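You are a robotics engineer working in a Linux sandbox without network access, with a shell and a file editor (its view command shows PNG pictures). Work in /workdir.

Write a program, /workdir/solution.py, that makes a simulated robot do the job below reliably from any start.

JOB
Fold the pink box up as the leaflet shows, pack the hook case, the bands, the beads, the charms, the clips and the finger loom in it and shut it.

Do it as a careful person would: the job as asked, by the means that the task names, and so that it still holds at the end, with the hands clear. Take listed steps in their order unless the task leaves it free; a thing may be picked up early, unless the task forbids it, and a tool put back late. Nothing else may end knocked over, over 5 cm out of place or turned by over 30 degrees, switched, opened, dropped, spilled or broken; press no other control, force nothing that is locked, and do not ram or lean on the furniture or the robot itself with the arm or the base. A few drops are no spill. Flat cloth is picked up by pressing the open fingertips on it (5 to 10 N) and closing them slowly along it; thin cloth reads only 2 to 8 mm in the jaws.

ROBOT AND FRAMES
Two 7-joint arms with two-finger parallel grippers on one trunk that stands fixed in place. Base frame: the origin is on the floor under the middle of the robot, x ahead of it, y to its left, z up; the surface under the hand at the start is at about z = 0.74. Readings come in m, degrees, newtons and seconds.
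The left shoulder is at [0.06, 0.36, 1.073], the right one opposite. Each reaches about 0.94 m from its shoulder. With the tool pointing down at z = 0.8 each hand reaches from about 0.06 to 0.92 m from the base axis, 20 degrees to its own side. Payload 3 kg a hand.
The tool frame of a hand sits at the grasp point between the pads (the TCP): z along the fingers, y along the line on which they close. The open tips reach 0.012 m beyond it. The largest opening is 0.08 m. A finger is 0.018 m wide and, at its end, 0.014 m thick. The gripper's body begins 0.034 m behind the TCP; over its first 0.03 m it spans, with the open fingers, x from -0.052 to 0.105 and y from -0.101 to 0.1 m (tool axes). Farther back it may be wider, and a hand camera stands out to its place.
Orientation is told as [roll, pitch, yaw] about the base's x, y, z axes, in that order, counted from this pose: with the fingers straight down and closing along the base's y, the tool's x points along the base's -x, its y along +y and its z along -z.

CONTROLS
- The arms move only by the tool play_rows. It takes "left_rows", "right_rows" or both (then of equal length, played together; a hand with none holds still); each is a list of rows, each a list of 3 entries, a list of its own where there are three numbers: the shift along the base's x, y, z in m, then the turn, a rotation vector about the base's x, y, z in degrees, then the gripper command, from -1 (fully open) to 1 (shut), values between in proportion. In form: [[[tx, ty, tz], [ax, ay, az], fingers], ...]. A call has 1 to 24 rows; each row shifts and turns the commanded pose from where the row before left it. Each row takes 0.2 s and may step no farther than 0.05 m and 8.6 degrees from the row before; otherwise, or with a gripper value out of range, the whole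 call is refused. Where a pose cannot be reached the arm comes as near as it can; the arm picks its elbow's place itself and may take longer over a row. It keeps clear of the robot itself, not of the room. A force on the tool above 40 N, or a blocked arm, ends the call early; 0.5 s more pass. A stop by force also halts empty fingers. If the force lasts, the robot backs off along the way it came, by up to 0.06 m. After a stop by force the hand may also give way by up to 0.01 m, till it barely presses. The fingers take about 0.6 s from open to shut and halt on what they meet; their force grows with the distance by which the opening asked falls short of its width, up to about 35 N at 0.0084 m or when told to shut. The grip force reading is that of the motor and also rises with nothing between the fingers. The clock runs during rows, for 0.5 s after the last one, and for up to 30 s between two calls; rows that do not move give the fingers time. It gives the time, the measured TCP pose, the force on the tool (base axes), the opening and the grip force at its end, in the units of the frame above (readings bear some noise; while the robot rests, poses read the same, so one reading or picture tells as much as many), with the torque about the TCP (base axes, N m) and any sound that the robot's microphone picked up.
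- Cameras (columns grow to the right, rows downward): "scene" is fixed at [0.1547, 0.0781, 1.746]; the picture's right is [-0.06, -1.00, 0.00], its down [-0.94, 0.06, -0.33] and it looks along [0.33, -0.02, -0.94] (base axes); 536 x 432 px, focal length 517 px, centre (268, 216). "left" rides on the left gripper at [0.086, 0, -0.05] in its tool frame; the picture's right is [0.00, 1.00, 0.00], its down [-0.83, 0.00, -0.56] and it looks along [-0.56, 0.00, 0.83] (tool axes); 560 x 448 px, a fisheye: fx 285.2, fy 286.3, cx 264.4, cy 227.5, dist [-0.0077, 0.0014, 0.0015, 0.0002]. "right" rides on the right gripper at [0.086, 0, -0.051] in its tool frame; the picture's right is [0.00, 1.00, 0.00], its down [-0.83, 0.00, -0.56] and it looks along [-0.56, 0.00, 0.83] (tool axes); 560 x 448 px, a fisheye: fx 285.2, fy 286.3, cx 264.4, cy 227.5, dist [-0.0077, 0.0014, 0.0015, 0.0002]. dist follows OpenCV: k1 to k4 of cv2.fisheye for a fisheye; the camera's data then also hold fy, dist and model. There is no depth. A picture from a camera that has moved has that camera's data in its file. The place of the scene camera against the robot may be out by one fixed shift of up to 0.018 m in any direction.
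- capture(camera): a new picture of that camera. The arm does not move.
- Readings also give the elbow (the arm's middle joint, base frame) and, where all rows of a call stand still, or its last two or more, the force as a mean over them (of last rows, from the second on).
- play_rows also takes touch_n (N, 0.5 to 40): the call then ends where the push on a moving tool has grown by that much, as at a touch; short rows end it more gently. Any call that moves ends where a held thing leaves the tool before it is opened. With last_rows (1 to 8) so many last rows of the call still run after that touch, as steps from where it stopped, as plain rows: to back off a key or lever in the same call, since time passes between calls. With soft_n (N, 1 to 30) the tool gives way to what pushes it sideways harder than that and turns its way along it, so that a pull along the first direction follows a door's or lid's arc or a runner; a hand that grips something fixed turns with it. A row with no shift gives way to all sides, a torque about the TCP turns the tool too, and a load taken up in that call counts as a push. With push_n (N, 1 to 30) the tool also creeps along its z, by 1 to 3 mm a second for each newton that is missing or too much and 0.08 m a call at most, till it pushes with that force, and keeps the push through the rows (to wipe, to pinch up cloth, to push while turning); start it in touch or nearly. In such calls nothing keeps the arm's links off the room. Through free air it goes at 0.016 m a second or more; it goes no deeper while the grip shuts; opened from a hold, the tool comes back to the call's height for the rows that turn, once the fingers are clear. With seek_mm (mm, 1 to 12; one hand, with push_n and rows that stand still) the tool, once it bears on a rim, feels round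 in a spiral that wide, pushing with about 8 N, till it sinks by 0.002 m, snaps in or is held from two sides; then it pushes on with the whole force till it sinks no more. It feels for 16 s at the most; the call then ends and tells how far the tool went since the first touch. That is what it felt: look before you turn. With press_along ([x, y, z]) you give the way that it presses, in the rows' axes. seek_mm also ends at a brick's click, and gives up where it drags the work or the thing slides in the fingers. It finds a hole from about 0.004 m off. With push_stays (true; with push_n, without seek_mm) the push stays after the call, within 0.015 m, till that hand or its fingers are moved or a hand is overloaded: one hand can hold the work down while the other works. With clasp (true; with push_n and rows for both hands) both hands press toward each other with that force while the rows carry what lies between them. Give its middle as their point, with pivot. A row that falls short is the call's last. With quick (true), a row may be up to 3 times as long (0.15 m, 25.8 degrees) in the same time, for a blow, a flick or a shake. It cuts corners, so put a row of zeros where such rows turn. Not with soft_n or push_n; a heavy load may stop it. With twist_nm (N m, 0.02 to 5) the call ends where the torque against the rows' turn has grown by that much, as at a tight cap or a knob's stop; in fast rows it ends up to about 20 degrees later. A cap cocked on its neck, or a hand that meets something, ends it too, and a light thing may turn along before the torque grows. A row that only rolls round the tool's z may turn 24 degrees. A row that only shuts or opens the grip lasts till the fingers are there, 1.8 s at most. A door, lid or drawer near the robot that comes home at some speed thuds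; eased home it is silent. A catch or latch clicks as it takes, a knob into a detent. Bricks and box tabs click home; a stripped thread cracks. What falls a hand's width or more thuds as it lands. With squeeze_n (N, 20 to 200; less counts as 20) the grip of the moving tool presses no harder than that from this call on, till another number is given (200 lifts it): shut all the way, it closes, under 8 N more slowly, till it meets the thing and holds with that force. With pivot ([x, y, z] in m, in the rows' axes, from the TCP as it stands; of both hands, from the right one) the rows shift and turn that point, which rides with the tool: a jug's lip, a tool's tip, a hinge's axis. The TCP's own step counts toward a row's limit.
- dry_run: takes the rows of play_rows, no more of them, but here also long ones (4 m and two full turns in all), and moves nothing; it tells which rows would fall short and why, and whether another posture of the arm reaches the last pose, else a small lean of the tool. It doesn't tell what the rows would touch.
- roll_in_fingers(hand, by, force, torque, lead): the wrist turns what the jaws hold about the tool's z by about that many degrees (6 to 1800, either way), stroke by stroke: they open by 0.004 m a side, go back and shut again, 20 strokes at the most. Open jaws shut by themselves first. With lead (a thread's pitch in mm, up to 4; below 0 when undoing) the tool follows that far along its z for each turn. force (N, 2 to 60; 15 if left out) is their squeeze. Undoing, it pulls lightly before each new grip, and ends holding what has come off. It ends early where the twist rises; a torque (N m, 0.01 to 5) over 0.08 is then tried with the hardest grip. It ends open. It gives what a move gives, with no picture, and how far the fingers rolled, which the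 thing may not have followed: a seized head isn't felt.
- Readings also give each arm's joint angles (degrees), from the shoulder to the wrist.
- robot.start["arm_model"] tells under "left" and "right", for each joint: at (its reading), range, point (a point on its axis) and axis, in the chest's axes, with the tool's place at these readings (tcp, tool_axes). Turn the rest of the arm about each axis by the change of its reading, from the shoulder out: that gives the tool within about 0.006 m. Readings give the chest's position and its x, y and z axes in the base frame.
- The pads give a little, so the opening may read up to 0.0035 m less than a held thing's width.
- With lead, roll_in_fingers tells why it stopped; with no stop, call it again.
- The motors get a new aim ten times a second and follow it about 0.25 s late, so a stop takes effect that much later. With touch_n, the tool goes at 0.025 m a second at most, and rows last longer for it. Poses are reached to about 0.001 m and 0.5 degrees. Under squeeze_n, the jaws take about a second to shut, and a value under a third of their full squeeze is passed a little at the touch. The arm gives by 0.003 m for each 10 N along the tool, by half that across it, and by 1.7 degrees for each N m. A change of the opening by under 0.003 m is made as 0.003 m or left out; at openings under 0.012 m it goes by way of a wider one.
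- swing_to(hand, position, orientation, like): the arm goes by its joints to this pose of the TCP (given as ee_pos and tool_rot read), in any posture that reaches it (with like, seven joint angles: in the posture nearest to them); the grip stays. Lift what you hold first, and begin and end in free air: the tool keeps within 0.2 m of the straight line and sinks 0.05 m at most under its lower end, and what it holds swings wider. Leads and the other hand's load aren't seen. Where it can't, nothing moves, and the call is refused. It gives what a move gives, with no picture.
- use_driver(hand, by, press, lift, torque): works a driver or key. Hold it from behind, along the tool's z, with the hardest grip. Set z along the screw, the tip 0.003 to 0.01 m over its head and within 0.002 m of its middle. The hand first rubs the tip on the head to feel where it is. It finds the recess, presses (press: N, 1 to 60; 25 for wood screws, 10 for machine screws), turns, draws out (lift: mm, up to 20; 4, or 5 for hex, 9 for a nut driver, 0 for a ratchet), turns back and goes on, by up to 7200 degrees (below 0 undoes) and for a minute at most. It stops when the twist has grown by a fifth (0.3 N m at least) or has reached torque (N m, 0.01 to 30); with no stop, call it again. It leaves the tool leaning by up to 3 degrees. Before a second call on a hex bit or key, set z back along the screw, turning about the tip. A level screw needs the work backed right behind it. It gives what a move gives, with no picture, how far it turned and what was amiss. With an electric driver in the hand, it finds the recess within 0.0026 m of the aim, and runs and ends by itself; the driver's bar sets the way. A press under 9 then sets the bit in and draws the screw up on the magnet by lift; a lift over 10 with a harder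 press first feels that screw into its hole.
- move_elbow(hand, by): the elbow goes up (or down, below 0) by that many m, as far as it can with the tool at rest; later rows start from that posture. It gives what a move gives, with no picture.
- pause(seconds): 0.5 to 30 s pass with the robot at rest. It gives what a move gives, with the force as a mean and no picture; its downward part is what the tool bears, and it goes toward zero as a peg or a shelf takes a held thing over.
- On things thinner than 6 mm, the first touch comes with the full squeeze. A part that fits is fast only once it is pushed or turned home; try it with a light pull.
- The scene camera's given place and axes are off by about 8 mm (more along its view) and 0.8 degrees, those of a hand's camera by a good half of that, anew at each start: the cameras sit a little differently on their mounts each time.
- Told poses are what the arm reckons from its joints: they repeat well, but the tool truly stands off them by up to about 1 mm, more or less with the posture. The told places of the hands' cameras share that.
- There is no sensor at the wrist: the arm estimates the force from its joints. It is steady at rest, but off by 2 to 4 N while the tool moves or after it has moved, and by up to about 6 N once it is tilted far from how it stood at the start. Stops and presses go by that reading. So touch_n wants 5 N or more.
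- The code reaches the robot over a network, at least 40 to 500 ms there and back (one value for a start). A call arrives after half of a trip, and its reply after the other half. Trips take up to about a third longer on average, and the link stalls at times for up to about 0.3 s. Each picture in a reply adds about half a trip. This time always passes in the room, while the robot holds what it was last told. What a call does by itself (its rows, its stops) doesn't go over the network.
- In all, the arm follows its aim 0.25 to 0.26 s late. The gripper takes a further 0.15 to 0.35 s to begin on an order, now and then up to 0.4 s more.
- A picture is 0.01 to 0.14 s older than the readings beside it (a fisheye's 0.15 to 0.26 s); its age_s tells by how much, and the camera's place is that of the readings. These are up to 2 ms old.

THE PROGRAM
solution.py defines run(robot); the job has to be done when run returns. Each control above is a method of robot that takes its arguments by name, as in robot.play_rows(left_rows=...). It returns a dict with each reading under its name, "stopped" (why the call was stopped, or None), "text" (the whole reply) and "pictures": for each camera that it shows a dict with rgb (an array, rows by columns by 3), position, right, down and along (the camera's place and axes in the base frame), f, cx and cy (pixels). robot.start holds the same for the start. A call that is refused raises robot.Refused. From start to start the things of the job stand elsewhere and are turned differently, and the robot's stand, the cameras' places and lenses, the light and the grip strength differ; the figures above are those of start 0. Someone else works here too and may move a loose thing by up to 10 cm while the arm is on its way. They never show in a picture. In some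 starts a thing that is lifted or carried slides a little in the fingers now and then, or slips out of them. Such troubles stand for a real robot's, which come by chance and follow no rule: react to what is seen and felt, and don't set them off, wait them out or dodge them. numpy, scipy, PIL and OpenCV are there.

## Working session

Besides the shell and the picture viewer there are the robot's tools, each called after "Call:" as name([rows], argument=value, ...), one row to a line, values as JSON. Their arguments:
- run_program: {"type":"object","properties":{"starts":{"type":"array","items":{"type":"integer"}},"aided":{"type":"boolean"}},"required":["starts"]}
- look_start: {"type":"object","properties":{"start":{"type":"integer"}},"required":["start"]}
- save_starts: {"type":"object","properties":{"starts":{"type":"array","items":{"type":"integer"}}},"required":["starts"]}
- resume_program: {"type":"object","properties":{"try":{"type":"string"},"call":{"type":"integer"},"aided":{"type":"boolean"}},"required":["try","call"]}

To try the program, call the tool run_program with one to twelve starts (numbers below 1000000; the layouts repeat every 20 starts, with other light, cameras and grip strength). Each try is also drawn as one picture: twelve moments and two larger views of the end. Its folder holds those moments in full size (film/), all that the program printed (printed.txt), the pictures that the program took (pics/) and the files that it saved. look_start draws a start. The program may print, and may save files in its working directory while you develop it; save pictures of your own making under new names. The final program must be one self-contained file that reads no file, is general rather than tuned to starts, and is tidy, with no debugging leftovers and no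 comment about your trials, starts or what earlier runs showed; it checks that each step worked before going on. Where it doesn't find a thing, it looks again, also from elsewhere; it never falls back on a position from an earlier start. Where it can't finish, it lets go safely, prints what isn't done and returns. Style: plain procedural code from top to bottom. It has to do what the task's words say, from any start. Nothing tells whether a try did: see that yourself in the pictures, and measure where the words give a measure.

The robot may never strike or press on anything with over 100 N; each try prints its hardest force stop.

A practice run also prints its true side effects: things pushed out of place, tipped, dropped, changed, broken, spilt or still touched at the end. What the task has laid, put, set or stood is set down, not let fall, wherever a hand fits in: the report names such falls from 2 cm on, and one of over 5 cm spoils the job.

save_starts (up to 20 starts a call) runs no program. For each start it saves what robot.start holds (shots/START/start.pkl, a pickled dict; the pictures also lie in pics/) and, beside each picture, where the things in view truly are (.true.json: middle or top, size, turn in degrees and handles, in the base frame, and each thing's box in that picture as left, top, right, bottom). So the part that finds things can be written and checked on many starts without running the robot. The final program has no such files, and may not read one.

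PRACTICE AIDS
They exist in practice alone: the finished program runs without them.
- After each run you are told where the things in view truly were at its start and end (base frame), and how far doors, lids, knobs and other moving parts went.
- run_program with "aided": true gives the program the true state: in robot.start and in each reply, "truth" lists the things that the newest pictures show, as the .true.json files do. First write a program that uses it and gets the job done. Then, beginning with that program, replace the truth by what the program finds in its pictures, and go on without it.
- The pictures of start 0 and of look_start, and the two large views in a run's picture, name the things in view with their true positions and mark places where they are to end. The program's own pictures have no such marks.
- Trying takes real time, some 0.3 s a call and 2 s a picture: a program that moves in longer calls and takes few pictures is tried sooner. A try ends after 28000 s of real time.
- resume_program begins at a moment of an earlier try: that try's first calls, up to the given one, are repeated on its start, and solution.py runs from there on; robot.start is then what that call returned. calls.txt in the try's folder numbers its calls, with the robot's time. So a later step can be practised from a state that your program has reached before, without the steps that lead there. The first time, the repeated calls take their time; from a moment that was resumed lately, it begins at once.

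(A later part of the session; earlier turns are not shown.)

```bash
cd /workdir; cat src/a_core.py; cat dev/mk.sh dev/final.sh dev/sum.sh; cat src/g_main.py src/y_dev.py
```

```text
"""Fold the pink mailer box, pack the six things in it and shut it.

The box's outline, fitted to the hand cameras' pictures, gives its pose and the angles of its panels.
The two hands are named for the ends of the box at which they work: 'front' and 'lid'.
A hand's pose is (fingertips' middle, turn from straight down, opening) in the box's frame, in mm and degrees.
"""
import re
from contextlib import suppress

import numpy as np
import cv2
from scipy.optimize import least_squares
from scipy.spatial.transform import Rotation

TABLE = 740.0  # height of the table
TIP = 12.0  # from the grasp point to the fingertips
WRIST = 230.0  # from the fingertips to the wrist
DOWN = np.diag([-1.0, 1.0, -1.0])
ELBOW_OUT = [-65, 55, 88, 140, -65, 70, 60]
S = {}  # the robot, its last readings and what is known of the scene


class Trouble(Exception):
    """A step could not be done."""


# ---------------------------------------------------------------- moving

def Rx(a):
    return Rotation.from_euler('x', a, degrees=True).as_matrix()


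def Ry(a):
    return Rotation.from_euler('y', a, degrees=True).as_matrix()


def Rz(a):
    return Rotation.from_euler('z', a, degrees=True).as_matrix()


def sin(a):
    return np.sin(np.radians(a))


def cos(a):
    return np.cos(np.radians(a))


def set_frame(x, y, yaw, mirror):
    """Work in the box's frame: mm, x away from the robot, y toward the lid, z up from the table."""
    S['origin'] = np.array([x, y, TABLE])
    S['yaw'], S['mirror'] = yaw, mirror
    S['flip'] = np.diag([1.0, mirror, 1.0])
    S['axes'] = Rz(yaw) @ S['flip']
    S['arm'] = {'lid': 'left', 'front': 'right'} if mirror > 0 else {'lid': 'right', 'front': 'left'}


def to_world(p):
    return S['origin'] + np.asarray(p, float) @ S['axes'].T


def to_box(p):
    return (np.asarray(p, float) - S['origin']) @ S['axes']


def measured(arm):
    """The fingertips' middle and the tool's axes, in the base frame."""
    axes = Rotation.from_euler('xyz', S['last'][arm + '_tool_rot'], degrees=True).as_matrix() @ DOWN
    return np.array(S['last'][arm + '_ee_pos']) * 1000 + TIP * axes[:, 2], axes


def where(hand):
    """A hand's pose in the box's frame: fingertips, turn from straight down, opening asked."""
    arm = S['arm'][hand]
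    tip, axes = measured(arm)
    return to_box(tip), S['axes'].T @ axes @ S['flip'] @ DOWN, S['aim'][arm][2]


def force(hand):
    return np.array(S['last'][S['arm'][hand] + '_wrist_force']) @ S['axes']


def opening(hand):
    return S['last'][S['arm'][hand] + '_finger_gap'] * 1000


def resync(arm):
    tip, axes = measured(arm)
    S['aim'][arm] = (tip - TIP * axes[:, 2], axes, S['aim'][arm][2])


def begin(robot):
    S['robot'], S['last'] = robot, robot.start
    S.update(mount={'left': np.zeros(6), 'right': np.zeros(6)}, angles={}, things={}, packed=[], holding=None, heard='')
    S['aim'] = {arm: (None, None, robot.start[arm + '_finger_gap'] * 1000) for arm in ('left', 'right')}
    for arm in S['aim']:
        resync(arm)


def move(step=40.0, turn=8.0, options=None, **paths):
    """Take each named hand through its poses (tip, turn, opening). Returns why it stopped, or None."""
    arms = {hand: S['arm'][hand] for hand in paths}
    rows, leg_of_row = {arm: [] for arm in arms.values()}, []
    for leg, poses in enumerate(zip(*paths.values())):
        legs, count = {}, 1
        for arm, (tip, tilt, gap) in zip(arms.values(), poses):
            axes = S['axes'] @ tilt @ DOWN @ S['flip']
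            tcp = to_world(tip) - TIP * axes[:, 2]
            shift = tcp - S['aim'][arm][0]
            spin = Rotation.from_matrix(axes @ S['aim'][arm][1].T).as_rotvec(degrees=True)
            count = max(count, int(np.ceil(max(np.linalg.norm(shift) / step, np.linalg.norm(spin) / turn))))
            legs[arm] = shift, spin, float(np.clip(1 - gap / 40, -1, 1))
            S['aim'][arm] = tcp, axes, gap
        for arm, (shift, spin, fingers) in legs.items():
            rows[arm] += [[(shift / count / 1000).tolist(), (spin / count).tolist(), fingers]] * count
        leg_of_row += [leg] * count
    for first in range(0, len(leg_of_row), 24):
        S['last'] = S['robot'].play_rows(**{arm + '_rows': r[first:first + 24] for arm, r in rows.items()},
                                         **(options or {}))
        S['heard'] += S['last'].get('heard') or ''
        trace(paths)  #DEV
        stop = S['last']['stopped'] or ('out of reach' if 'out of reach' in S['last']['text'] else None)
        if stop:
            for arm in S['aim'] if 'force' in stop else rows:
                resync(arm)
            if 'left the tool' in stop and S['holding']:
                S['holding'] = None
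            elif 'left the tool' in stop:
                row = re.search(r'stopped in row (\d+)', S['last']['text'])
                done = leg_of_row[min(first + (int(row[1]) - 1 if row else 0), len(leg_of_row) - 1)]
                return move(step, turn, options, **{hand: path[done:] for hand, path in paths.items()})
            if 'passed its limit' in stop:
                raise Trouble('a hand ran into something')
            return stop
    return None


def wait(seconds):
    S['last'] = S['robot'].pause(seconds=seconds)
    trace([])  #DEV


def shifted(pose, by):
    return np.add(pose[0], by), pose[1], pose[2]


def raised(pose, z):
    return np.array([pose[0][0], pose[0][1], z]), pose[1], pose[2]


def aimed(hand):
    """The pose last asked of a hand, in the box's frame."""
    tcp, axes, gap = S['aim'][S['arm'][hand]]
    return to_box(tcp + TIP * axes[:, 2]), S['axes'].T @ axes @ S['flip'] @ DOWN, gap


def rest_pose(hand, z=170):
    side = 1 if S['arm'][hand] == 'left' else -1
    return to_box([450, side * 370, TABLE + z]), Rz(-S['mirror'] * S['yaw']), 60


def other(hand):
    return 'front' if hand == 'lid' else 'lid'


def grip(hand, gap, options=None):
    """Open or shut the jaws where they are, and wait for them."""
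    return move(options=options, **{hand: [(*aimed(hand)[:2], gap)]})


def from_shoulder(hand, point):
    return (point - to_box([60, 360 if S['arm'][hand] == 'left' else -360, 0])) * [1, 1, 0]


def within_reach(hand, pose):
    """The pose, leaned about the fingertips if its wrist would be too near to the shoulder or too far from it."""
    tip, tilt, gap = pose
    away = from_shoulder(hand, tip + WRIST * tilt[:, 2])
    distance = np.linalg.norm(away)
    more = np.clip(distance, np.interp(tip[2], [5, 70], [288, 375]), 770) - distance
    return tip, Rotation.from_rotvec(np.cross([0, 0, 1], away / distance) * more / WRIST).as_matrix() @ tilt, gap


def unload(*hands):
    """Take the load off those of the hands that press down, slowly and where they stand. A stop by force does that too."""
    eased = {hand: [shifted(where(hand), [0, 0, 2])] for hand in hands if where(hand)[0][2] > aimed(hand)[0][2] + 2.5}
    if eased:
        with suppress(Trouble):
            move(step=3, **eased)


def travel(z=85, **goals):
    """Up, across and gently down again, so as to pass over the box and the things."""
    unload(*goals)
    paths = {}
    for hand, goal in goals.items():
        now, top = aimed(hand), max(z, goal[0][2])
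        path = [raised(now, max(z, now[0][2]))] + [raised(goal, min(top, goal[0][2] + h)) for h in (top, 40, 20)]
        paths[hand] = [within_reach(hand, pose) for pose in path]
    stop = move(turn=8.4, **paths)
    for hand in goals:
        if np.linalg.norm(where(hand)[0] - aimed(hand)[0]) > 3.5:
            resync(S['arm'][hand])
    if not stop and any(goal[0][2] < z for goal in goals.values()):
        stop = move(step=7, **{hand: [goal] for hand, goal in goals.items()})
    return stop


def swing_elbow_out(arm, position):
    try:
        S['last'] = S['robot'].swing_to(hand=arm, position=position, orientation=[0, 0, 0], like=ELBOW_OUT)
    except S['robot'].Refused:
        print(f'The {arm} arm keeps its posture.')
    trace([])  #DEV
    resync(arm)


def keep_elbows_out():
    """Keep to the posture in which the forearms come in from the sides and so never cross."""
    for hand, arm in S['arm'].items():
        if S['last'][arm + '_joint angles'][1] < 45:
            travel(**{hand: rest_pose(hand, 300), other(hand): rest_pose(other(hand))})
            log('SWING', arm)  #DEV
            swing_elbow_out(arm, S['last'][arm + '_ee_pos'])


def retire(*hands):
    goals = {hand: rest_pose(hand) for hand in hands if np.linalg.norm(aimed(hand)[0] - rest_pose(hand)[0]) > 20}
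    if goals:
        travel(**goals)


def hold_down(hand, x, y, tilt, newtons=26, gap=70):
    """Pin the card to the table with both fingertips, until the hand is moved again."""
    pose = np.array([x, y, 3 + np.abs(tilt[2, :2]) @ [9, gap / 2 + 14]]), tilt, gap
    travel(**{hand: shifted(pose, [0, 0, 7])})
    free, depth = force(hand)[2], min(newtons / 3, 6)
    move(step=2, **{hand: [shifted(pose, [0, 0, -depth])]})
    depth += np.clip((newtons - force(hand)[2] + free) / 2.6, -1, 8)
    move(step=3, **{hand: [shifted(pose, [0, 0, -depth])]})
#!/bin/bash
# mk.sh [statefile] [last step] ; extra code on stdin
cd /workdir; cat src/[a-x]_*.py src/y_dev.py > solution.py
if [ -n "$1" ] && [ "$1" != - ]; then echo "RESUME=json.loads('''$(cat runs/$1.json)''')" >> solution.py; python3 -c "import json;print('resume at call',json.load(open('runs/$1.json'))['call'])"; fi
[ -n "$2" ] && echo "LAST=$2" >> solution.py
[ -n "$3" ] && cat "$3" >> solution.py
python3 -m py_compile solution.py; rm -rf __pycache__
#!/bin/bash
cd /workdir; cat src/[a-x]_*.py | grep -v '#DEV' > solution.py; python3 -m py_compile solution.py; rm -rf __pycache__
python3 - <<'P'
import ast,re,builtins
s=open('/workdir/solution.py').read(); t=ast.parse(s)
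names=[n.name for n in t.body if isinstance(n,(ast.FunctionDef,ast.ClassDef))]+[x.id for n in t.body if isinstance(n,ast.Assign) for x in n.targets]
print('lines',s.count('\n'),'unused',[n for n in names if len(re.findall(r'\b'+n+r'\b',s))<2])
for f in t.body:
    if isinstance(f,ast.FunctionDef):
        st={n.id for n in ast.walk(f) if isinstance(n,ast.Name) and isinstance(n.ctx,ast.Store)}|{a.arg for n in ast.walk(f) if isinstance(n,ast.arguments) for a in n.args+[x for x in (n.vararg,n.kwarg) if x]}|{n.name for n in ast.walk(f) if isinstance(n,(ast.FunctionDef,ast.ExceptHandler)) and n is not f}
        ld={n.id for n in ast.walk(f) if isinstance(n,ast.Name) and isinstance(n.ctx,ast.Load)}
        if st-ld-{'_',None}: print(f.name,'unused',st-ld-{'_',None})
        u=ld-st-set(names)-set(dir(builtins))-{'np','cv2','re','suppress','Rotation','least_squares'}
        if u: print(f.name,'undefined',u)
print('longest',max(map(len,s.split('\n'))), sum(len(l)>130 for l in s.split('\n')))
P
#!/bin/bash
# sum.sh pattern dirs...
p=$1; shift
for d in "$@"; do echo == $d; grep -E "$p" $d/log.txt | sed -E 's/\[ +/[/g; s/ +/ /g; s/\(the readings are from after the stop\)//; s/the force on the tool passed its limit/LIMIT/; s/out of reach, approached as far as the arm can/OOR/; s/; the commanded pose.*//' | cut -c1-210 | grep -v "Trying again: a hand" | head -${N:-50}; done


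# ---------------------------------------------------------------- the job

STEPS = [(survey, 'finding the box and the things'), (place_blank, 'laying the blank straight'),
         (fold_sides, 'raising the sides'), (fold_all_ears, 'folding the ears'), (fold_front, 'rolling the front wall'),
         (fold_lid_edges, 'folding the wings and the flap'), (pack, 'packing'), (shut, 'shutting the lid')]


def let_go():
    """Set down whatever is still held, and take both hands out of the way."""
    hand = S['holding']
    if hand:
        move(step=5, options=dict(touch_n=8), **{hand: [raised(aimed(hand), HOLD)]})
        release(hand)
    retire('front', 'lid')


def run(robot):
    begin(robot)
    for number, (step, _) in enumerate(STEPS):
        if skip(number):  #DEV
            continue  #DEV
        try:
            step()
        except (Trouble, robot.Refused) as trouble:
            print(f'Stopped: {trouble}. Not done: ' + ', '.join(what for _, what in STEPS[number:]) + '.')
            break
    else:
        print('The box is folded, packed and shut.')
    try:
        let_go()
    except (Trouble, robot.Refused) as trouble:
        print(f'The hands are not drawn back: {trouble}.')
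    finish()  #DEV


np.set_printoptions(precision=1,suppress=True,linewidth=200,legacy='1.25')
import json,sys,pickle
_f=open('log.txt','w'); T={}; _g=open('joints.txt','w')
RESUME=None; LAST=99; OFF=0
def log(*a): print(*a,file=_f,flush=True)
def short(n): return ''.join(w[:2] for w in n.split())
def tname(n):
    m=S['mirror']>0
    return 'pink box '+n.replace('far ','right ' if m else 'left ').replace('near ','left ' if m else 'right ').replace('wing','lid wing').replace('flap','lid flap')
def note(r):
    new=[t['name'] for t in r.get('truth',[])]; s=''
    for t in r.get('truth',[]):
        o=T.get(t['name'])
        if o and 'centre' in t and 'carry' not in S.get('fn','') and 'slide' not in S.get('fn','') and 'nudge' not in S.get('fn','') and not t['name'].startswith('pink box ') and np.linalg.norm(np.subtract(o['centre'],t['centre']))>.012 and S['last'].get('left_finger_gap') and t['name']!=S.get('inhand'): s+=f" MOVED {t['name']} {np.round(np.subtract(t['centre'],o['centre'])*1000)}"
        if o and t['name']=='leaflet' and np.linalg.norm(np.subtract(o['centre'],t['centre']))>.0015: s+=f" MOVED leaflet {np.round(np.subtract(t['centre'],o['centre'])*1000)}"
        if t.get('tilt',0)>12: s+=f" TILT {t['name']} {t['tilt']}"
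        T[t['name']]=t
    if not new or 'origin' not in S: return ''
    s+=' '+' '.join(f"{short(n)}={T[tname(n)]['now']:.0f}" for n in PANELS if tname(n) in new and abs(T[tname(n)].get('now',0)-S['angles'].get(n,0))>4)
    if 'pink box' in new: b=T['pink box']; s+=f" |{np.round(to_box(np.array(b['centre'])*1000)).astype(int)} {(b['yaw']-S['yaw']+90)%180-90:.0f} {b['tilt']}"
    return s
def num(): return S['robot']._n-1+OFF
def trace(hs):
    r=S['last']; s=''
    print(json.dumps({k:v for k,v in r.items() if k.startswith(('left','right','time'))}|{'n':num()},default=lambda a:a.tolist()),file=_g,flush=True)
    for h in hs: s+=f" {h[0]}{where(h)[0]} F{np.round(force(h)).astype(int)} g{opening(h):.0f}"
    extra=[l[:160] for l in r['text'].split('\n') if not l.startswith(('left_','right_','chest','time','left joints','right joints','stops so far'))]
    fr=sys._getframe(1); names=[]
    while fr and fr.f_code.co_name!='run':
        if fr.f_code.co_name not in ('move','<dictcomp>','<listcomp>'): names.append(fr.f_code.co_name)
        fr=fr.f_back
    S['fn']=' '.join(names)
    log(f"[{num()}] {'<'.join(names[:2])}{s}",extra or '',note(r))
def photograph(arm):
    r=S['robot'].capture(camera=arm); log(f"[{num()}] cap",arm,note(r)); return prepare(r['pictures'][arm],arm)
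def seen(pose,angles,share,moved):
    b=T.get('pink box'); e=''
    if b: e=f"err {(pose[:2]-np.array(b['centre'][:2])*1000)} {(pose[2]-b['yaw']+90)%180-90:.1f}"
    log(f"[{num()}] SEEN {pose} {share:.2f} {e}",' '.join(f"{short(n)}={angles[n]:.0f}"+(f"/{T[tname(n)]['now']:.0f}" if tname(n) in T else '') for n in moved))
def seen_thing(n,e):
    t=T.get(n)
    if t: log(f"[{num()}] THING {n} err {S['things'][n][:2]-np.array(t['centre'][:2])*1000} {(S['things'][n][2]-t['yaw']+90)%180-90 if n[0] in 'hf' else 0:.0f} floor {S['things'][n][3]:.0f}"+(f' SHIFTED {S["things"][n][:2]-e[:2]}' if np.linalg.norm(S['things'][n][:2]-e[:2])>8 else ''))
def skip(number):
    global OFF
    if RESUME:
        if number==0:
            st=RESUME['S']; OFF=RESUME['call']
            S.update(mount={k:np.array(v) for k,v in st['mount'].items()},things={k:np.array((v+[0])[:4]) for k,v in st['things'].items()},angles=st['angles'],packed=st['packed'],edge=st['edge'],clutter=np.zeros(PLAN.shape[:2]),**{k:np.array(st[k]) for k in ('pose','place','leaflet')})
            set_frame(*S['pose'],st['mirror']); note(S['last'])
        if number<RESUME['step']: return True
    if number:
        json.dump(dict(step=number,call=num(),S={k:S[k] for k in ('mount','things','angles','packed','edge','pose','place','leaflet','mirror')}),open(f'state{number}.json','w'),default=lambda a:a.tolist())
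    if number==1: log('PLACE',S['place'],'edge',S['edge'][0],'leaflet',S['leaflet'].ravel(),'mirror',S['mirror'])
    log(f"[{num()}] STEP {number} t={S['last']['time']:.0f}")
    return number>LAST
def finish():
    r=S['robot'].capture(camera='scene'); note(r); log('END',f"t={S['last']['time']:.0f}",' '.join(f"{short(n)}={T[tname(n)]['now']:.0f}" for n in PANELS if tname(n) in T and 'now' in T[tname(n)]))
_print=print
def print(*a,**k):
    if 'file' not in k: log('PRINT',*a)
    _print(*a,**k)
```

```bash
cd /workdir; cat src/b_see.py
```

```text
# ---------------------------------------------------------------- seeing the box

def both_sides(name, parent, hinge, way, outline):
    """A panel on the far side of the blank and its mirror image on the near side."""
    return {side + name: (parent if parent in ('base', 'lid') else side + parent, (sign * hinge[0], hinge[1]),
                          (sign * way[0], way[1]), [(sign * x, y) for x, y in outline][::sign])
            for side, sign in (('far ', 1), ('near ', -1))}


def symmetric(half):
    return half + [(-x, y) for x, y in half[::-1]]


# name: parent, a point of its crease, the way out from the crease, outline (anticlockwise, flat, mm)
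PANELS = {
    'base': (None, None, None, symmetric([(81.4, -71.6), (81.4, 71.6)])),
    **both_sides('side', 'base', (81.4, 0), (1, 0), [(81.4, -68.4), (128.5, -68.4), (128.5, 68.4), (81.4, 68.4)]),
    **both_sides('front ear', 'side', (0, -68.4), (0, -1),
                 [(84.8, -68.4), (84.8, -129.1), (116.4, -129.1), (126.6, -108.8), (126.6, -68.4)]),
    **both_sides('back ear', 'side', (0, 68.4), (0, 1),
                 [(126.6, 68.4), (126.6, 101.7), (116.4, 122), (84.8, 122), (84.8, 68.4)]),
    'front wall': ('base', (0, -71.6), (0, -1), symmetric([(81.4, -118.8), (81.4, -71.6)])),
    'wall top': ('front wall', (0, -118.8), (0, -1), symmetric([(78.6, -125.7), (78.6, -118.8)])),
    'inner wall': ('wall top', (0, -125.7), (0, -1),
                   symmetric([(27, -171.3), (29, -174.3), (60, -174.3), (62, -171.3), (75.8, -171.3), (78.7, -125.7)])),
    'back wall': ('base', (0, 71.6), (0, 1), symmetric([(81.4, 71.6), (81.4, 118.4)])),
    'lid': ('back wall', (0, 118.4), (0, 1), symmetric([(78.4, 118.4), (78.4, 251.6)])),
    **both_sides('wing', 'lid', (77.2, 0), (1, 0),
                 [(77.2, 123.4), (92, 130), (104.3, 144.7), (115.8, 166.7), (115.8, 229.2), (77.2, 244.6)]),
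    'flap': ('lid', (0, 251.6), (0, 1), symmetric([(72.3, 251.6), (60.5, 289.7)])),
}


def rim_points(outline):
    """Points every few mm round a panel, and the ways out from it there."""
    points, ways = [], []
    for a, b in zip(np.array(outline, float), np.roll(outline, -1, 0)):
        length = np.linalg.norm(b - a)
        for part in np.linspace(0, 1, int(length / 4) + 2)[1:-1]:
            points.append([*(a + part * (b - a)), 1.5])
            ways.append([(b[1] - a[1]) / length, (a[0] - b[0]) / length, 0])
    return np.array(points), np.array(ways)


RIMS = {name: rim_points(panel[3]) for name, panel in PANELS.items()}


def photograph(arm):
    return prepare(S['robot'].capture(camera=arm)['pictures'][arm], arm)


def prepare(picture, arm):
    rgb = cv2.GaussianBlur(np.float32(picture['rgb']), (0, 0), 0.7)
    rows, columns = np.mgrid[:rgb.shape[0], :rgb.shape[1]]
    u, v = (columns - picture['cx']) / picture['f'], (rows - picture['cy']) / picture['fy']
    clear = (np.hypot(u, v) < 1.02) & (v < 0.52) & ((v < 0.24) | (np.abs(u) < 0.25))
    return dict(arm=arm, rgb=rgb, pink=rgb @ np.float32([1, -2, 1]), bright=rgb.sum(2) + 30, clear=np.float32(clear),
                place=np.array(picture['position']) * 1000,
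                axes=np.array([picture[k] for k in ('right', 'down', 'along')]), dist=picture['dist'],
                focal=np.array([picture['f'], picture['fy']]), centre=np.array([picture['cx'], picture['cy']]))


def camera_pose(view):
    """The camera's place and axes, with what is known of how it sits on its mount."""
    mount = S['mount'][view['arm']]
    return view['place'] + mount[:3] @ view['axes'], Rotation.from_rotvec(mount[3:], degrees=True).as_matrix() @ view['axes']


def project(view, points):
    place, axes = camera_pose(view)
    rays = (points - place) @ axes.T
    across = np.linalg.norm(rays[..., :2], axis=-1) + 1e-9
    angle = np.arctan2(across, rays[..., 2])
    bent = angle * (1 + sum(k * angle ** (2 * i + 2) for i, k in enumerate(view['dist'])))
    return view['centre'] + view['focal'] * rays[..., :2] * (bent / across)[..., None]


def sample(image, pixels):
    """An image's values at a rows-by-columns array of pixel positions."""
    return cv2.remap(np.float32(image), np.float32(pixels), None, cv2.INTER_LINEAR)


def in_view(view, pixels):
    return sample(view['clear'], pixels) > 0.99


def placings(pose, angles):
    """For each panel, the turn and shift that take its flat outline to where it is in the room."""
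    placed = {'base': (Rz(pose[2]) @ S['flip'], np.array([pose[0], pose[1], TABLE]))}
    for name, (parent, hinge, way, _) in list(PANELS.items())[1:]:
        fold = Rotation.from_rotvec(np.array([way[1], -way[0], 0]) * float(angles.get(name, 0)), degrees=True).as_matrix()
        turn, shift = placed[parent]
        placed[name] = turn @ fold, shift + turn @ (np.eye(3) - fold) @ [*hinge, 1.5]
    return placed


def rim_in_room(view, placed, names=PANELS):
    """The rims of these panels on the faces turned to the camera, with the ways out from them and along them."""
    rims = []
    for name in names:
        turn, shift = placed[name]
        points, out = RIMS[name][0] @ turn.T + shift, RIMS[name][1] @ turn.T
        points += 1.5 * np.sign((view['place'] - points) @ turn[:, 2])[:, None] * turn[:, 2]
        rims.append([points, out, np.cross(turn[:, 2], out)])
    return np.concatenate(rims, axis=1)


def silhouette(view, placed, names=PANELS):
    mask = np.zeros(view['pink'].shape, np.uint8)
    for name in names:
        cv2.fillConvexPoly(mask, cv2.convexHull(np.int32(project(view, rim_in_room(view, placed, [name])[0]) * 8)), 1, shift=3)
    return cv2.morphologyEx(mask, cv2.MORPH_CLOSE, np.ones((7, 7)))


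def rim_in_picture(view, rim):
    """The rim's pixels, its outward normals there, and how many pixels a mm of the panel covers along them."""
    pixels = project(view, rim[0])
    out, along = project(view, rim[0] + rim[1]) - pixels, project(view, rim[0] + rim[2]) - pixels
    normals = along[:, ::-1] * [1, -1] / (np.linalg.norm(along, axis=1, keepdims=True) + 1e-9)
    scale = np.sum(out * normals, 1)
    return pixels, normals * np.sign(scale)[:, None], np.abs(scale)


def find_steps(view, pixels, normals, reach):
    """Along each normal, the place within reach where pink ends, and whether there is one."""
    offsets = np.arange(-reach - 3, reach + 3.1, 0.5)
    line = pixels[:, None] + offsets[:, None] * normals[:, None]
    profile, bright = sample(view['pink'], line), sample(view['bright'], line)
    fall = profile[:, :-4] - profile[:, 4:]
    best = 4 + np.argmax((fall * (1 - 0.5 * (offsets[2:-2] / (reach + 1)) ** 2))[:, 4:-4], 1)
    at = np.arange(len(pixels))
    weights = np.maximum(np.stack([fall[at, best + k] for k in range(-3, 4)], 1) - 0.4 * fall[at, best][:, None], 1e-6)
    middle = offsets[best + 2] + 0.5 * (weights @ np.arange(-3, 4)) / weights.sum(1)
    inside, outside = profile[at, best - 3], profile[at, best + 7]
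    good = (inside > 0.05 * bright[at, best - 3]) & (outside < 0.5 * inside) & in_view(view, line).all(1)
    return pixels + middle[:, None] * normals, good


def fit_box(views, pose, angles, free=(), reaches=(8, 4, 2), calibrate=False):
    """Fit the box's pose, the free angles and, if asked, the cameras' mounts to the box's outline in the pictures.

    Returns the pose, the angles and the share of the outline in view that was found where they put it."""
    def unpack(x):
        if calibrate:
            S['mount'] = {'left': x[-12:-6], 'right': x[-6:]}
        return placings(x[:3], {**angles, **dict(zip(free, x[3:]))})

    def misses(x):
        placed = unpack(x)
        parts = [np.sum((project(view, rim_in_room(view, placed)[0][good]) - found[good]) * normals[good], 1)
                 for view, (found, good, normals, _) in zip(views, marks)]
        return np.concatenate(parts + [(x - guess) / spread])

    guess = np.array([*pose, *(angles[name] for name in free), *([0] * 12 if calibrate else [])], float)
    spread = np.array([100, 100, 50] + [10] * len(free) + ([4, 4, 4, 0.5, 0.5, 0.5] * 2 if calibrate else []))
    x = np.concatenate([guess[:-12], S['mount']['left'], S['mount']['right']]) if calibrate else guess
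    for reach in reaches:
        placed, marks = unpack(x), []
        for view in views:
            pixels, normals, scale = rim_in_picture(view, rim_in_room(view, placed))
            found, good = find_steps(view, pixels, normals, reach)
            beyond = (pixels + 2.5 * normals)[:, None]
            usable = (scale > 0.25) & (in_view(view, beyond) & (sample(silhouette(view, placed), beyond) < 0.1))[:, 0]
            marks.append((found, good & usable, normals, usable))
        x = least_squares(misses, x, loss='cauchy', f_scale=reach / 4, max_nfev=8, ftol=1e-4).x
    close = np.sum(np.abs(misses(x)[:-len(x)]) < 1.5)
    S['dbg'] = marks, misses(x)[:-len(x)]  #DEV
    return x[:3], {**angles, **dict(zip(free, x[3:]))}, close / max(sum(mark[3].sum() for mark in marks), 30)


def borne_by(name):
    """A panel and all that hang on it."""
    return [name] + [each for child, panel in PANELS.items() if panel[0] == name for each in borne_by(child)]


def free_rim(name):
    """Which points of a panel's rim lie on a cut edge and not on a crease."""
    creases = [PANELS[each][1:3] for each in PANELS if each != 'base' and name in (each, PANELS[each][0])]
    return np.all([np.abs((RIMS[name][0][:, :2] - hinge) @ way) > 1 for hinge, way in creases], 0)


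def search_angle(views, pose, angles, name, choices):
    """The angle at which a panel and those it bears cover the pink best, with their cut edges along edges in the pictures."""
    names = borne_by(name)
    free = np.concatenate([free_rim(each) for each in names])
    scores = np.zeros(len(choices))
    for view in views:
        rest = silhouette(view, placings(pose, angles), [each for each in PANELS if each not in names])
        worth = (is_pink(view['rgb']) * 2 - 1) * view['clear'] * (1 - rest)
        for number, angle in enumerate(choices):
            placed = placings(pose, {**angles, name: angle})
            rim = rim_in_room(view, placed, names)[:, free]
            pixels, normals, _ = rim_in_picture(view, rim)
            line = pixels[:, None] + np.array([-1.5, 1.5])[:, None] * normals[:, None]
            change = np.diff(np.log(sample(view['rgb'], line) + 10), axis=1)[:, 0]
            edge = np.clip((np.abs(change[:, 1]) + 2 * np.maximum(change[:, 1] - change[:, 0], 0)) / 0.2, 0, 1)
            length = np.linalg.norm(project(view, rim[0] + rim[2]) - pixels, axis=1) * in_view(view, line).all(1)
            scores[number] += (edge - 0.2) @ length + worth[silhouette(view, placed, names) > 0].sum() / 25
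    S['scores'] = scores  #DEV
    return float(choices[np.argmax(scores)])


GRID = 2.0
PLAN = np.stack([*np.meshgrid(np.arange(100, 950, GRID), np.arange(-750, 750, GRID), indexing='ij')], -1)


def from_above(views, z, plan=PLAN):
    """The pictures laid out on a level plane, each spot taken from the camera that sees it most steeply."""
    points = np.dstack([plan, np.full(plan.shape[:2], TABLE + z)])
    rgb, steepest = np.zeros(points.shape, np.float32), np.zeros(plan.shape[:2])
    for view in views:
        pixels = project(view, points)
        steep = in_view(view, pixels) * (view['place'][2] - TABLE) / np.linalg.norm(points - view['place'], axis=2)
        better = steep > steepest
        rgb[better], steepest[better] = sample(view['rgb'], pixels)[better], steep[better]
    return rgb


def is_pink(rgb):
    red, green, blue = np.moveaxis(rgb, -1, 0)
    return (red + blue - 2 * green > 0.065 * (red + green + blue + 30)) & (red > 0.95 * blue) & (red > 1.1 * green)


def guess_box(views, angles, yaws):
    """The box's rough pose, from the largest pink patch on the table."""
    pink = cv2.morphologyEx(np.uint8(is_pink(from_above(views, 3))), cv2.MORPH_OPEN, np.ones((5, 5)))
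    count, labels, stats, _ = cv2.connectedComponentsWithStats(cv2.morphologyEx(pink, cv2.MORPH_CLOSE, np.ones((7, 7))))
    if count < 2:
        return None
    patch = np.pad(np.float32(labels == 1 + np.argmax(stats[1:, 4]))[::2, ::2], 80)
    best = (0, None)
    for yaw in yaws:
        stencil = np.zeros((161, 161), np.float32)
        for name, (turn, shift) in placings([0, 0, yaw], angles).items():
            corners = (RIMS[name][0] @ turn.T + shift)[:, 1::-1] / (2 * GRID) + 80
            cv2.fillConvexPoly(stencil, cv2.convexHull(np.int32(np.round(corners))), 1)
        _, overlap, _, (column, row) = cv2.minMaxLoc(cv2.matchTemplate(patch, stencil, cv2.TM_CCORR))
        if overlap / stencil.sum() > best[0]:
            best = overlap / stencil.sum(), np.array([*(PLAN[0, 0] + np.array([row, column]) * 2 * GRID), yaw])
    return best[1]


# ---------------------------------------------------------------- seeing the table and the things

def step_map(views, contrast):
    """How much the colour changes along x at each spot of the table, by that measure. Also tells where it was seen."""
    total, count = np.zeros(PLAN.shape[:2]), np.zeros(PLAN.shape[:2])
    for view in views:
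        rgb = from_above([view], 0)
        near, far = rgb[:-4] + 10, rgb[4:] + 10
        seen = (near[..., 0] > 10) & (far[..., 0] > 10) & ~is_pink(near) & ~is_pink(far)
        seen &= np.linalg.norm(PLAN[2:-2] - view['place'][:2], axis=2) < 1.7 * (view['place'][2] - TABLE)
        total[2:-2] += seen * contrast(np.log(far / near))
        count[2:-2] += seen
    return np.float32(total / np.maximum(count, 1)), np.float32(count > 0)


def sheared(image, yaw):
    """A map of the table with lines of that yaw made level; rows tell where they cross y = 0."""
    x = PLAN[..., 0] - np.tan(np.radians(yaw)) * PLAN[..., 1]
    return sample(image, (np.dstack([PLAN[..., 1], x]) - PLAN[0, 0, ::-1]) / GRID)


def find_leaflet(views, beyond):
    """The two ends of the leaflet's foot: a straight border, farther than that x, with white behind it."""
    steps, _ = step_map(views, lambda change: np.clip(change[..., :2].mean(-1) / 0.25, -0.5, 1))
    best = (0.3, None)
    for yaw in range(-30, 31):
        along = cv2.blur(sheared(steps, yaw), (int(420 * cos(yaw) / GRID), 1), borderType=cv2.BORDER_CONSTANT)
        x = PLAN[..., 0] - np.tan(np.radians(yaw)) * PLAN[..., 1]
        at = np.unravel_index(np.argmax(along * (x > beyond)), x.shape)
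        if along[at] > best[0]:
            best = along[at], [x[at], PLAN[at][1]] + np.outer([-210, 210], [-sin(yaw), cos(yaw)])
    S['q'] = best[0]  #DEV
    return best[1]


def find_table_edge(views, before):
    """The table's front edge: the last long straight border short of that x. Returns its x at y = 0 and its slope."""
    steps, seen = step_map(views, lambda change: np.clip(np.abs(change).max(-1) / 0.15, 0, 1))
    steps, seen = steps * (np.abs(PLAN[..., 1]) < 500), seen * (np.abs(PLAN[..., 1]) < 500)
    yaws, rows = np.arange(-12, 12.1, 0.5), np.sum(PLAN[:, 0, 0] < before)
    shares = np.array([sheared(steps, yaw).sum(1) / np.maximum(sheared(seen, yaw).sum(1), 200) for yaw in yaws])[:, :rows]
    last = np.nonzero(shares.max(0) > 0.8 * shares.max())[0][-1]
    shares[:, :max(last - 5, 0)] = 0
    turn, row = np.unravel_index(np.argmax(shares), shares.shape)
    S['q'] = shares.max()  #DEV
    return PLAN[row, 0, 0], -np.tan(np.radians(yaws[turn]))


def disc(radius, *heights):
    return np.array([[radius * cos(a), radius * sin(a), z] for a in range(0, 360, 10) for z in heights])


def block(length, width, *heights):
    return np.array([[x * length / 2, y * width / 2, z] for x in (-1, 1) for y in (-1, 1) for z in heights])


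# hue: the range of its colour in degrees; shape: the coloured part; grip: the width between the jaws
THINGS = {
    'hook case': dict(hue=(196, 235), shape=block(100, 20, 0, 17), grip=20, length=100),
    'finger loom': dict(hue=(80, 145), shape=np.vstack([block(52, 26, 0, 7), block(28, 4, 23)]), grip=26, length=52),
    'clips': dict(hue=(150, 196), shape=disc(16, 17), grip=36, length=36),
    'bands': dict(hue=(80, 145), shape=disc(21.5, 14, 21), grip=43, length=43),
    'beads': dict(hue=(10, 38), shape=disc(21.5, 14, 21), grip=43, length=43),
    'charms': dict(hue=(250, 305), shape=disc(21.5, 14, 21), grip=43, length=43),
}
COMPASS = disc(1, 0)[:, :2]


def onto_plane(view, pixels, z):
    place, axes = camera_pose(view)
    flat = (pixels - view['centre']) / view['focal']
    bent = angle = np.linalg.norm(flat, axis=-1, keepdims=True) + 1e-9
    for _ in range(3):
        angle = bent / (1 + sum(k * angle ** (2 * i + 2) for i, k in enumerate(view['dist'])))
    rays = np.concatenate([flat / bent * np.sin(angle), np.cos(angle)], -1) @ axes
    return place[:2] + rays[..., :2] * (TABLE + z - place[2]) / np.minimum(rays[..., 2:], -1e-3)


def fit_thing(view, shape, outline, floor):
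    """The pose at which a shape has that outline in the picture, and by how many mm it is off."""
    place, top = camera_pose(view)[0], floor + shape[:, 2].max()
    points = onto_plane(view, outline, top)
    extent = (points @ COMPASS.T).max(0)

    def misses(x):
        body = shape @ Rz(x[2]).T + [x[0], x[1], TABLE + floor] - place
        shadow = place[:2] + body[:, :2] * (TABLE + top - place[2]) / body[:, 2:]
        return np.append((shadow @ COMPASS.T).max(0) + x[3] - extent, 2 * x[3])

    middle, (a, b), yaw = cv2.minAreaRect(np.float32(points))
    fit = least_squares(misses, [*middle, yaw + 90 * (b > a), 0], max_nfev=10)
    return fit.x[:3], np.sqrt(np.mean(fit.fun ** 2))


def colour_outlines(view, name, least):
    """The outlines of the patches that have a thing's hue, at that saturation or more."""
    hue, strength, value = cv2.split(cv2.cvtColor(view['rgb'], cv2.COLOR_RGB2HSV))
    low, high = THINGS[name]['hue']
    mask = np.uint8((hue > low) & (hue < high) & (strength > least) & (value > 25))
    patches = cv2.findContours(cv2.morphologyEx(mask, cv2.MORPH_CLOSE, np.ones((3, 3))), cv2.RETR_EXTERNAL, cv2.CHAIN_APPROX_SIMPLE)[0]
    return [patch for patch in patches if cv2.contourArea(cv2.convexHull(patch)) > 80]


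def floors_at(name, spot):
    """The heights on which a thing may lie there: the table, the tray's floor or another thing in the tray."""
    if 'inner wall' not in S['angles'] or np.abs(to_box([*spot, TABLE])).max() > 82:
        return [0]
    return [3] if name in S['packed'] else [3, 22]


def find_thing(views, name):
    """A thing's x, y, yaw and the height it lies on, from the picture that shows it best, or None."""
    thing, best = THINGS[name], (np.inf, None)
    for view in views:
        for least in (0.2, 0.3, 0.45):
            for outline in colour_outlines(view, name, least):
                outline = np.float32(cv2.convexHull(outline))
                if not in_view(view, outline + [[-3, -3], [3, 3], [3, -3], [-3, 3]]).all():
                    continue
                middle, size, _ = cv2.minAreaRect(np.float32(onto_plane(view, outline[:, 0], 20)))
                for floor in floors_at(name, middle) if abs(max(size) / thing['length'] - 1) < 0.3 else []:
                    pose, error = fit_thing(view, thing['shape'], outline[:, 0], floor)
                    distance = np.linalg.norm([*pose[:2], TABLE] - view['place'])
                    if error < 1.2 + distance / 400 and on_table(pose) and distance < 550:
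                        best = min(best, ((error + 0.5) * distance, (*pose, floor)))
    return None if best[1] is None else np.array(best[1])


def on_table(spot, margin=0.0):
    return S['edge'][0] + S['edge'][1] * spot[1] + margin < spot[0] < 900 and abs(spot[1]) < 680


def clutter_map(views):
    """For each spot of the table, the share of its surroundings that is not plain."""
    busy, seen = np.zeros(PLAN.shape[:2], np.float32), np.zeros(PLAN.shape[:2], np.uint8)
    for view in views:
        light = np.log(from_above([view], 0).sum(2) + 30)
        near = np.linalg.norm(PLAN - view['place'][:2], axis=2) < 1.3 * (view['place'][2] - TABLE)
        inside = cv2.erode(np.uint8((light > 3.5) & near), np.ones((5, 5)))
        busy = np.maximum(busy, inside * (cv2.morphologyEx(light, cv2.MORPH_GRADIENT, np.ones((3, 3))) > 0.22))
        seen |= inside
    return cv2.blur(np.float32(np.maximum(busy, 1 - seen)), (55, 55))


# ---------------------------------------------------------------- looking

SWINGS = {'side': np.arange(0, 121, 2), 'ear': np.arange(-20, 125, 2), 'wall': np.arange(0, 95, 2),
          'top': np.arange(0, 95, 3), 'wing': np.arange(0, 131, 2), 'flap': np.arange(0, 121, 2),
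          'lid': np.arange(0, 101, 2)}
VANTAGES = [(0, 170, 230, 0), (0, 200, 250, 90), (-20, 420, 250, 90), (50, 420, 230, 0), (-30, 170, 270, 45), (10, 300, 270, 60)]


def over(x, y, z, turn):
    return np.array([x, y, z], float), Rz(turn), 80


def pictures(**goals):
    travel(**goals)
    return [photograph(S['arm'][hand]) for hand in goals]


def fit_folds(views, pose, moved):
    pose, angles, _ = fit_box(views, pose, S['angles'], reaches=(12, 6, 3))
    for name in moved:
        angles[name] = search_angle(views, pose, angles, name, SWINGS[name.split()[-1]])
    return fit_box(views, pose, angles, [name for name in moved if 'ear' not in name.split()], (5, 2))


def locate(views, moved=()):
    """Bring the box's pose, and the angles of the panels that were moved, up to date. Tells whether that worked."""
    fit = fit_folds(views, S['pose'], moved)
    elsewhere = guess_box(views, fit[1], S['pose'][2] + np.arange(-45, 46, 3)) if fit[2] < 0.75 else None
    if elsewhere is not None:
        fit = max(fit, fit_folds(views, elsewhere, moved), key=lambda each: each[2])
    seen(*fit, moved)  #DEV
    if fit[2] < 0.5:
        return False
    S['pose'], S['angles'] = fit[:2]
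    set_frame(*S['pose'], S['mirror'])
    return True


def note_things(views):
    for name in THINGS:
        found = find_thing(views, name)
        if found is not None:
            S['things'][name] = found


def look(*moved):
    """Look at the box from both ends, if need be from elsewhere too."""
    attempt(keep_elbows_out)
    for x, z in ((0, 190), (-50, 250), (-100, 210)):
        views = attempt(pictures, front=over(x, -150, z, 90), lid=over(x, 200, z, -90))
        if views and locate(views, moved):
            note_things(views)
            return views
    raise Trouble('the box cannot be made out')


def search_for(name):
    """Look for a thing near where it was, then all over the table."""
    spots = [(x, y) for x in (470, 380, 560) for y in (400, -370, 130, -130)]
    if name in S['things']:
        last = S['things'][name][:2]
        spots = [last + [-40, 60], last + [-90, -60]] + sorted(spots, key=lambda spot: np.linalg.norm(last - spot))
    for x, y in spots:
        x, y, _ = to_box([np.clip(x, 330, S['leaflet'][:, 0].min() - 40), y, 0])
        hand = 'lid' if y > 0 else 'front'
        retire(other(hand))
        found = find_thing(pictures(**{hand: over(x, y, 210, 0)}), name)
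        if found is not None:
            S['things'][name] = found
            return
    raise Trouble(f'the {name} cannot be found')


def working_distance(wanted, to_leaflet, overhanging):
    """How far out to lay the card: its near edge well on the table, or else well over the table's edge."""
    x = min(max(S['edge'][0] + 150, wanted), S['leaflet'][:, 0].min() - to_leaflet)
    return x if x > S['edge'][0] + overhanging + 30 else min(x, S['edge'][0] + overhanging)


def survey():
    """Find the blank, the leaflet, the table's edge and the things, and how the cameras sit on their mounts."""
    set_frame(420, 0, 0, 1)
    swing_elbow_out('left', [0.5, 0.2, 0.98])
    swing_elbow_out('right', [0.5, -0.2, 0.98])
    views = []
    for x, y, z, turn in VANTAGES:
        views += pictures(lid=over(x, y, z, -turn), front=over(x, -y, z, turn))
        pose = guess_box(views, {}, range(-180, 180, 3)) if len(views) >= 8 else None
        if pose is not None:
            pose, _, share = fit_box(views, pose, {}, reaches=(14, 8, 4, 2), calibrate=True)
            S['leaflet'] = find_leaflet(views, pose[0] + 80)
            if share > 0.7 and S['leaflet'] is not None:
                break
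    else:
        raise Trouble('the blank and the leaflet behind it cannot be made out')
    S['pose'] = np.array([*pose[:2], (pose[2] + 90) % 180 - 90])
    S['edge'] = find_table_edge(views, pose[0])
    S['clutter'] = clutter_map(views)
    mirror = 1 if cos(pose[2]) > 0 else -1
    S['place'] = np.array([working_distance(430, 190, 115), -35 * mirror, 0])
    set_frame(*S['place'], mirror)
    note_things(views)
    for name in THINGS:
        if name not in S['things']:
            search_for(name)
```

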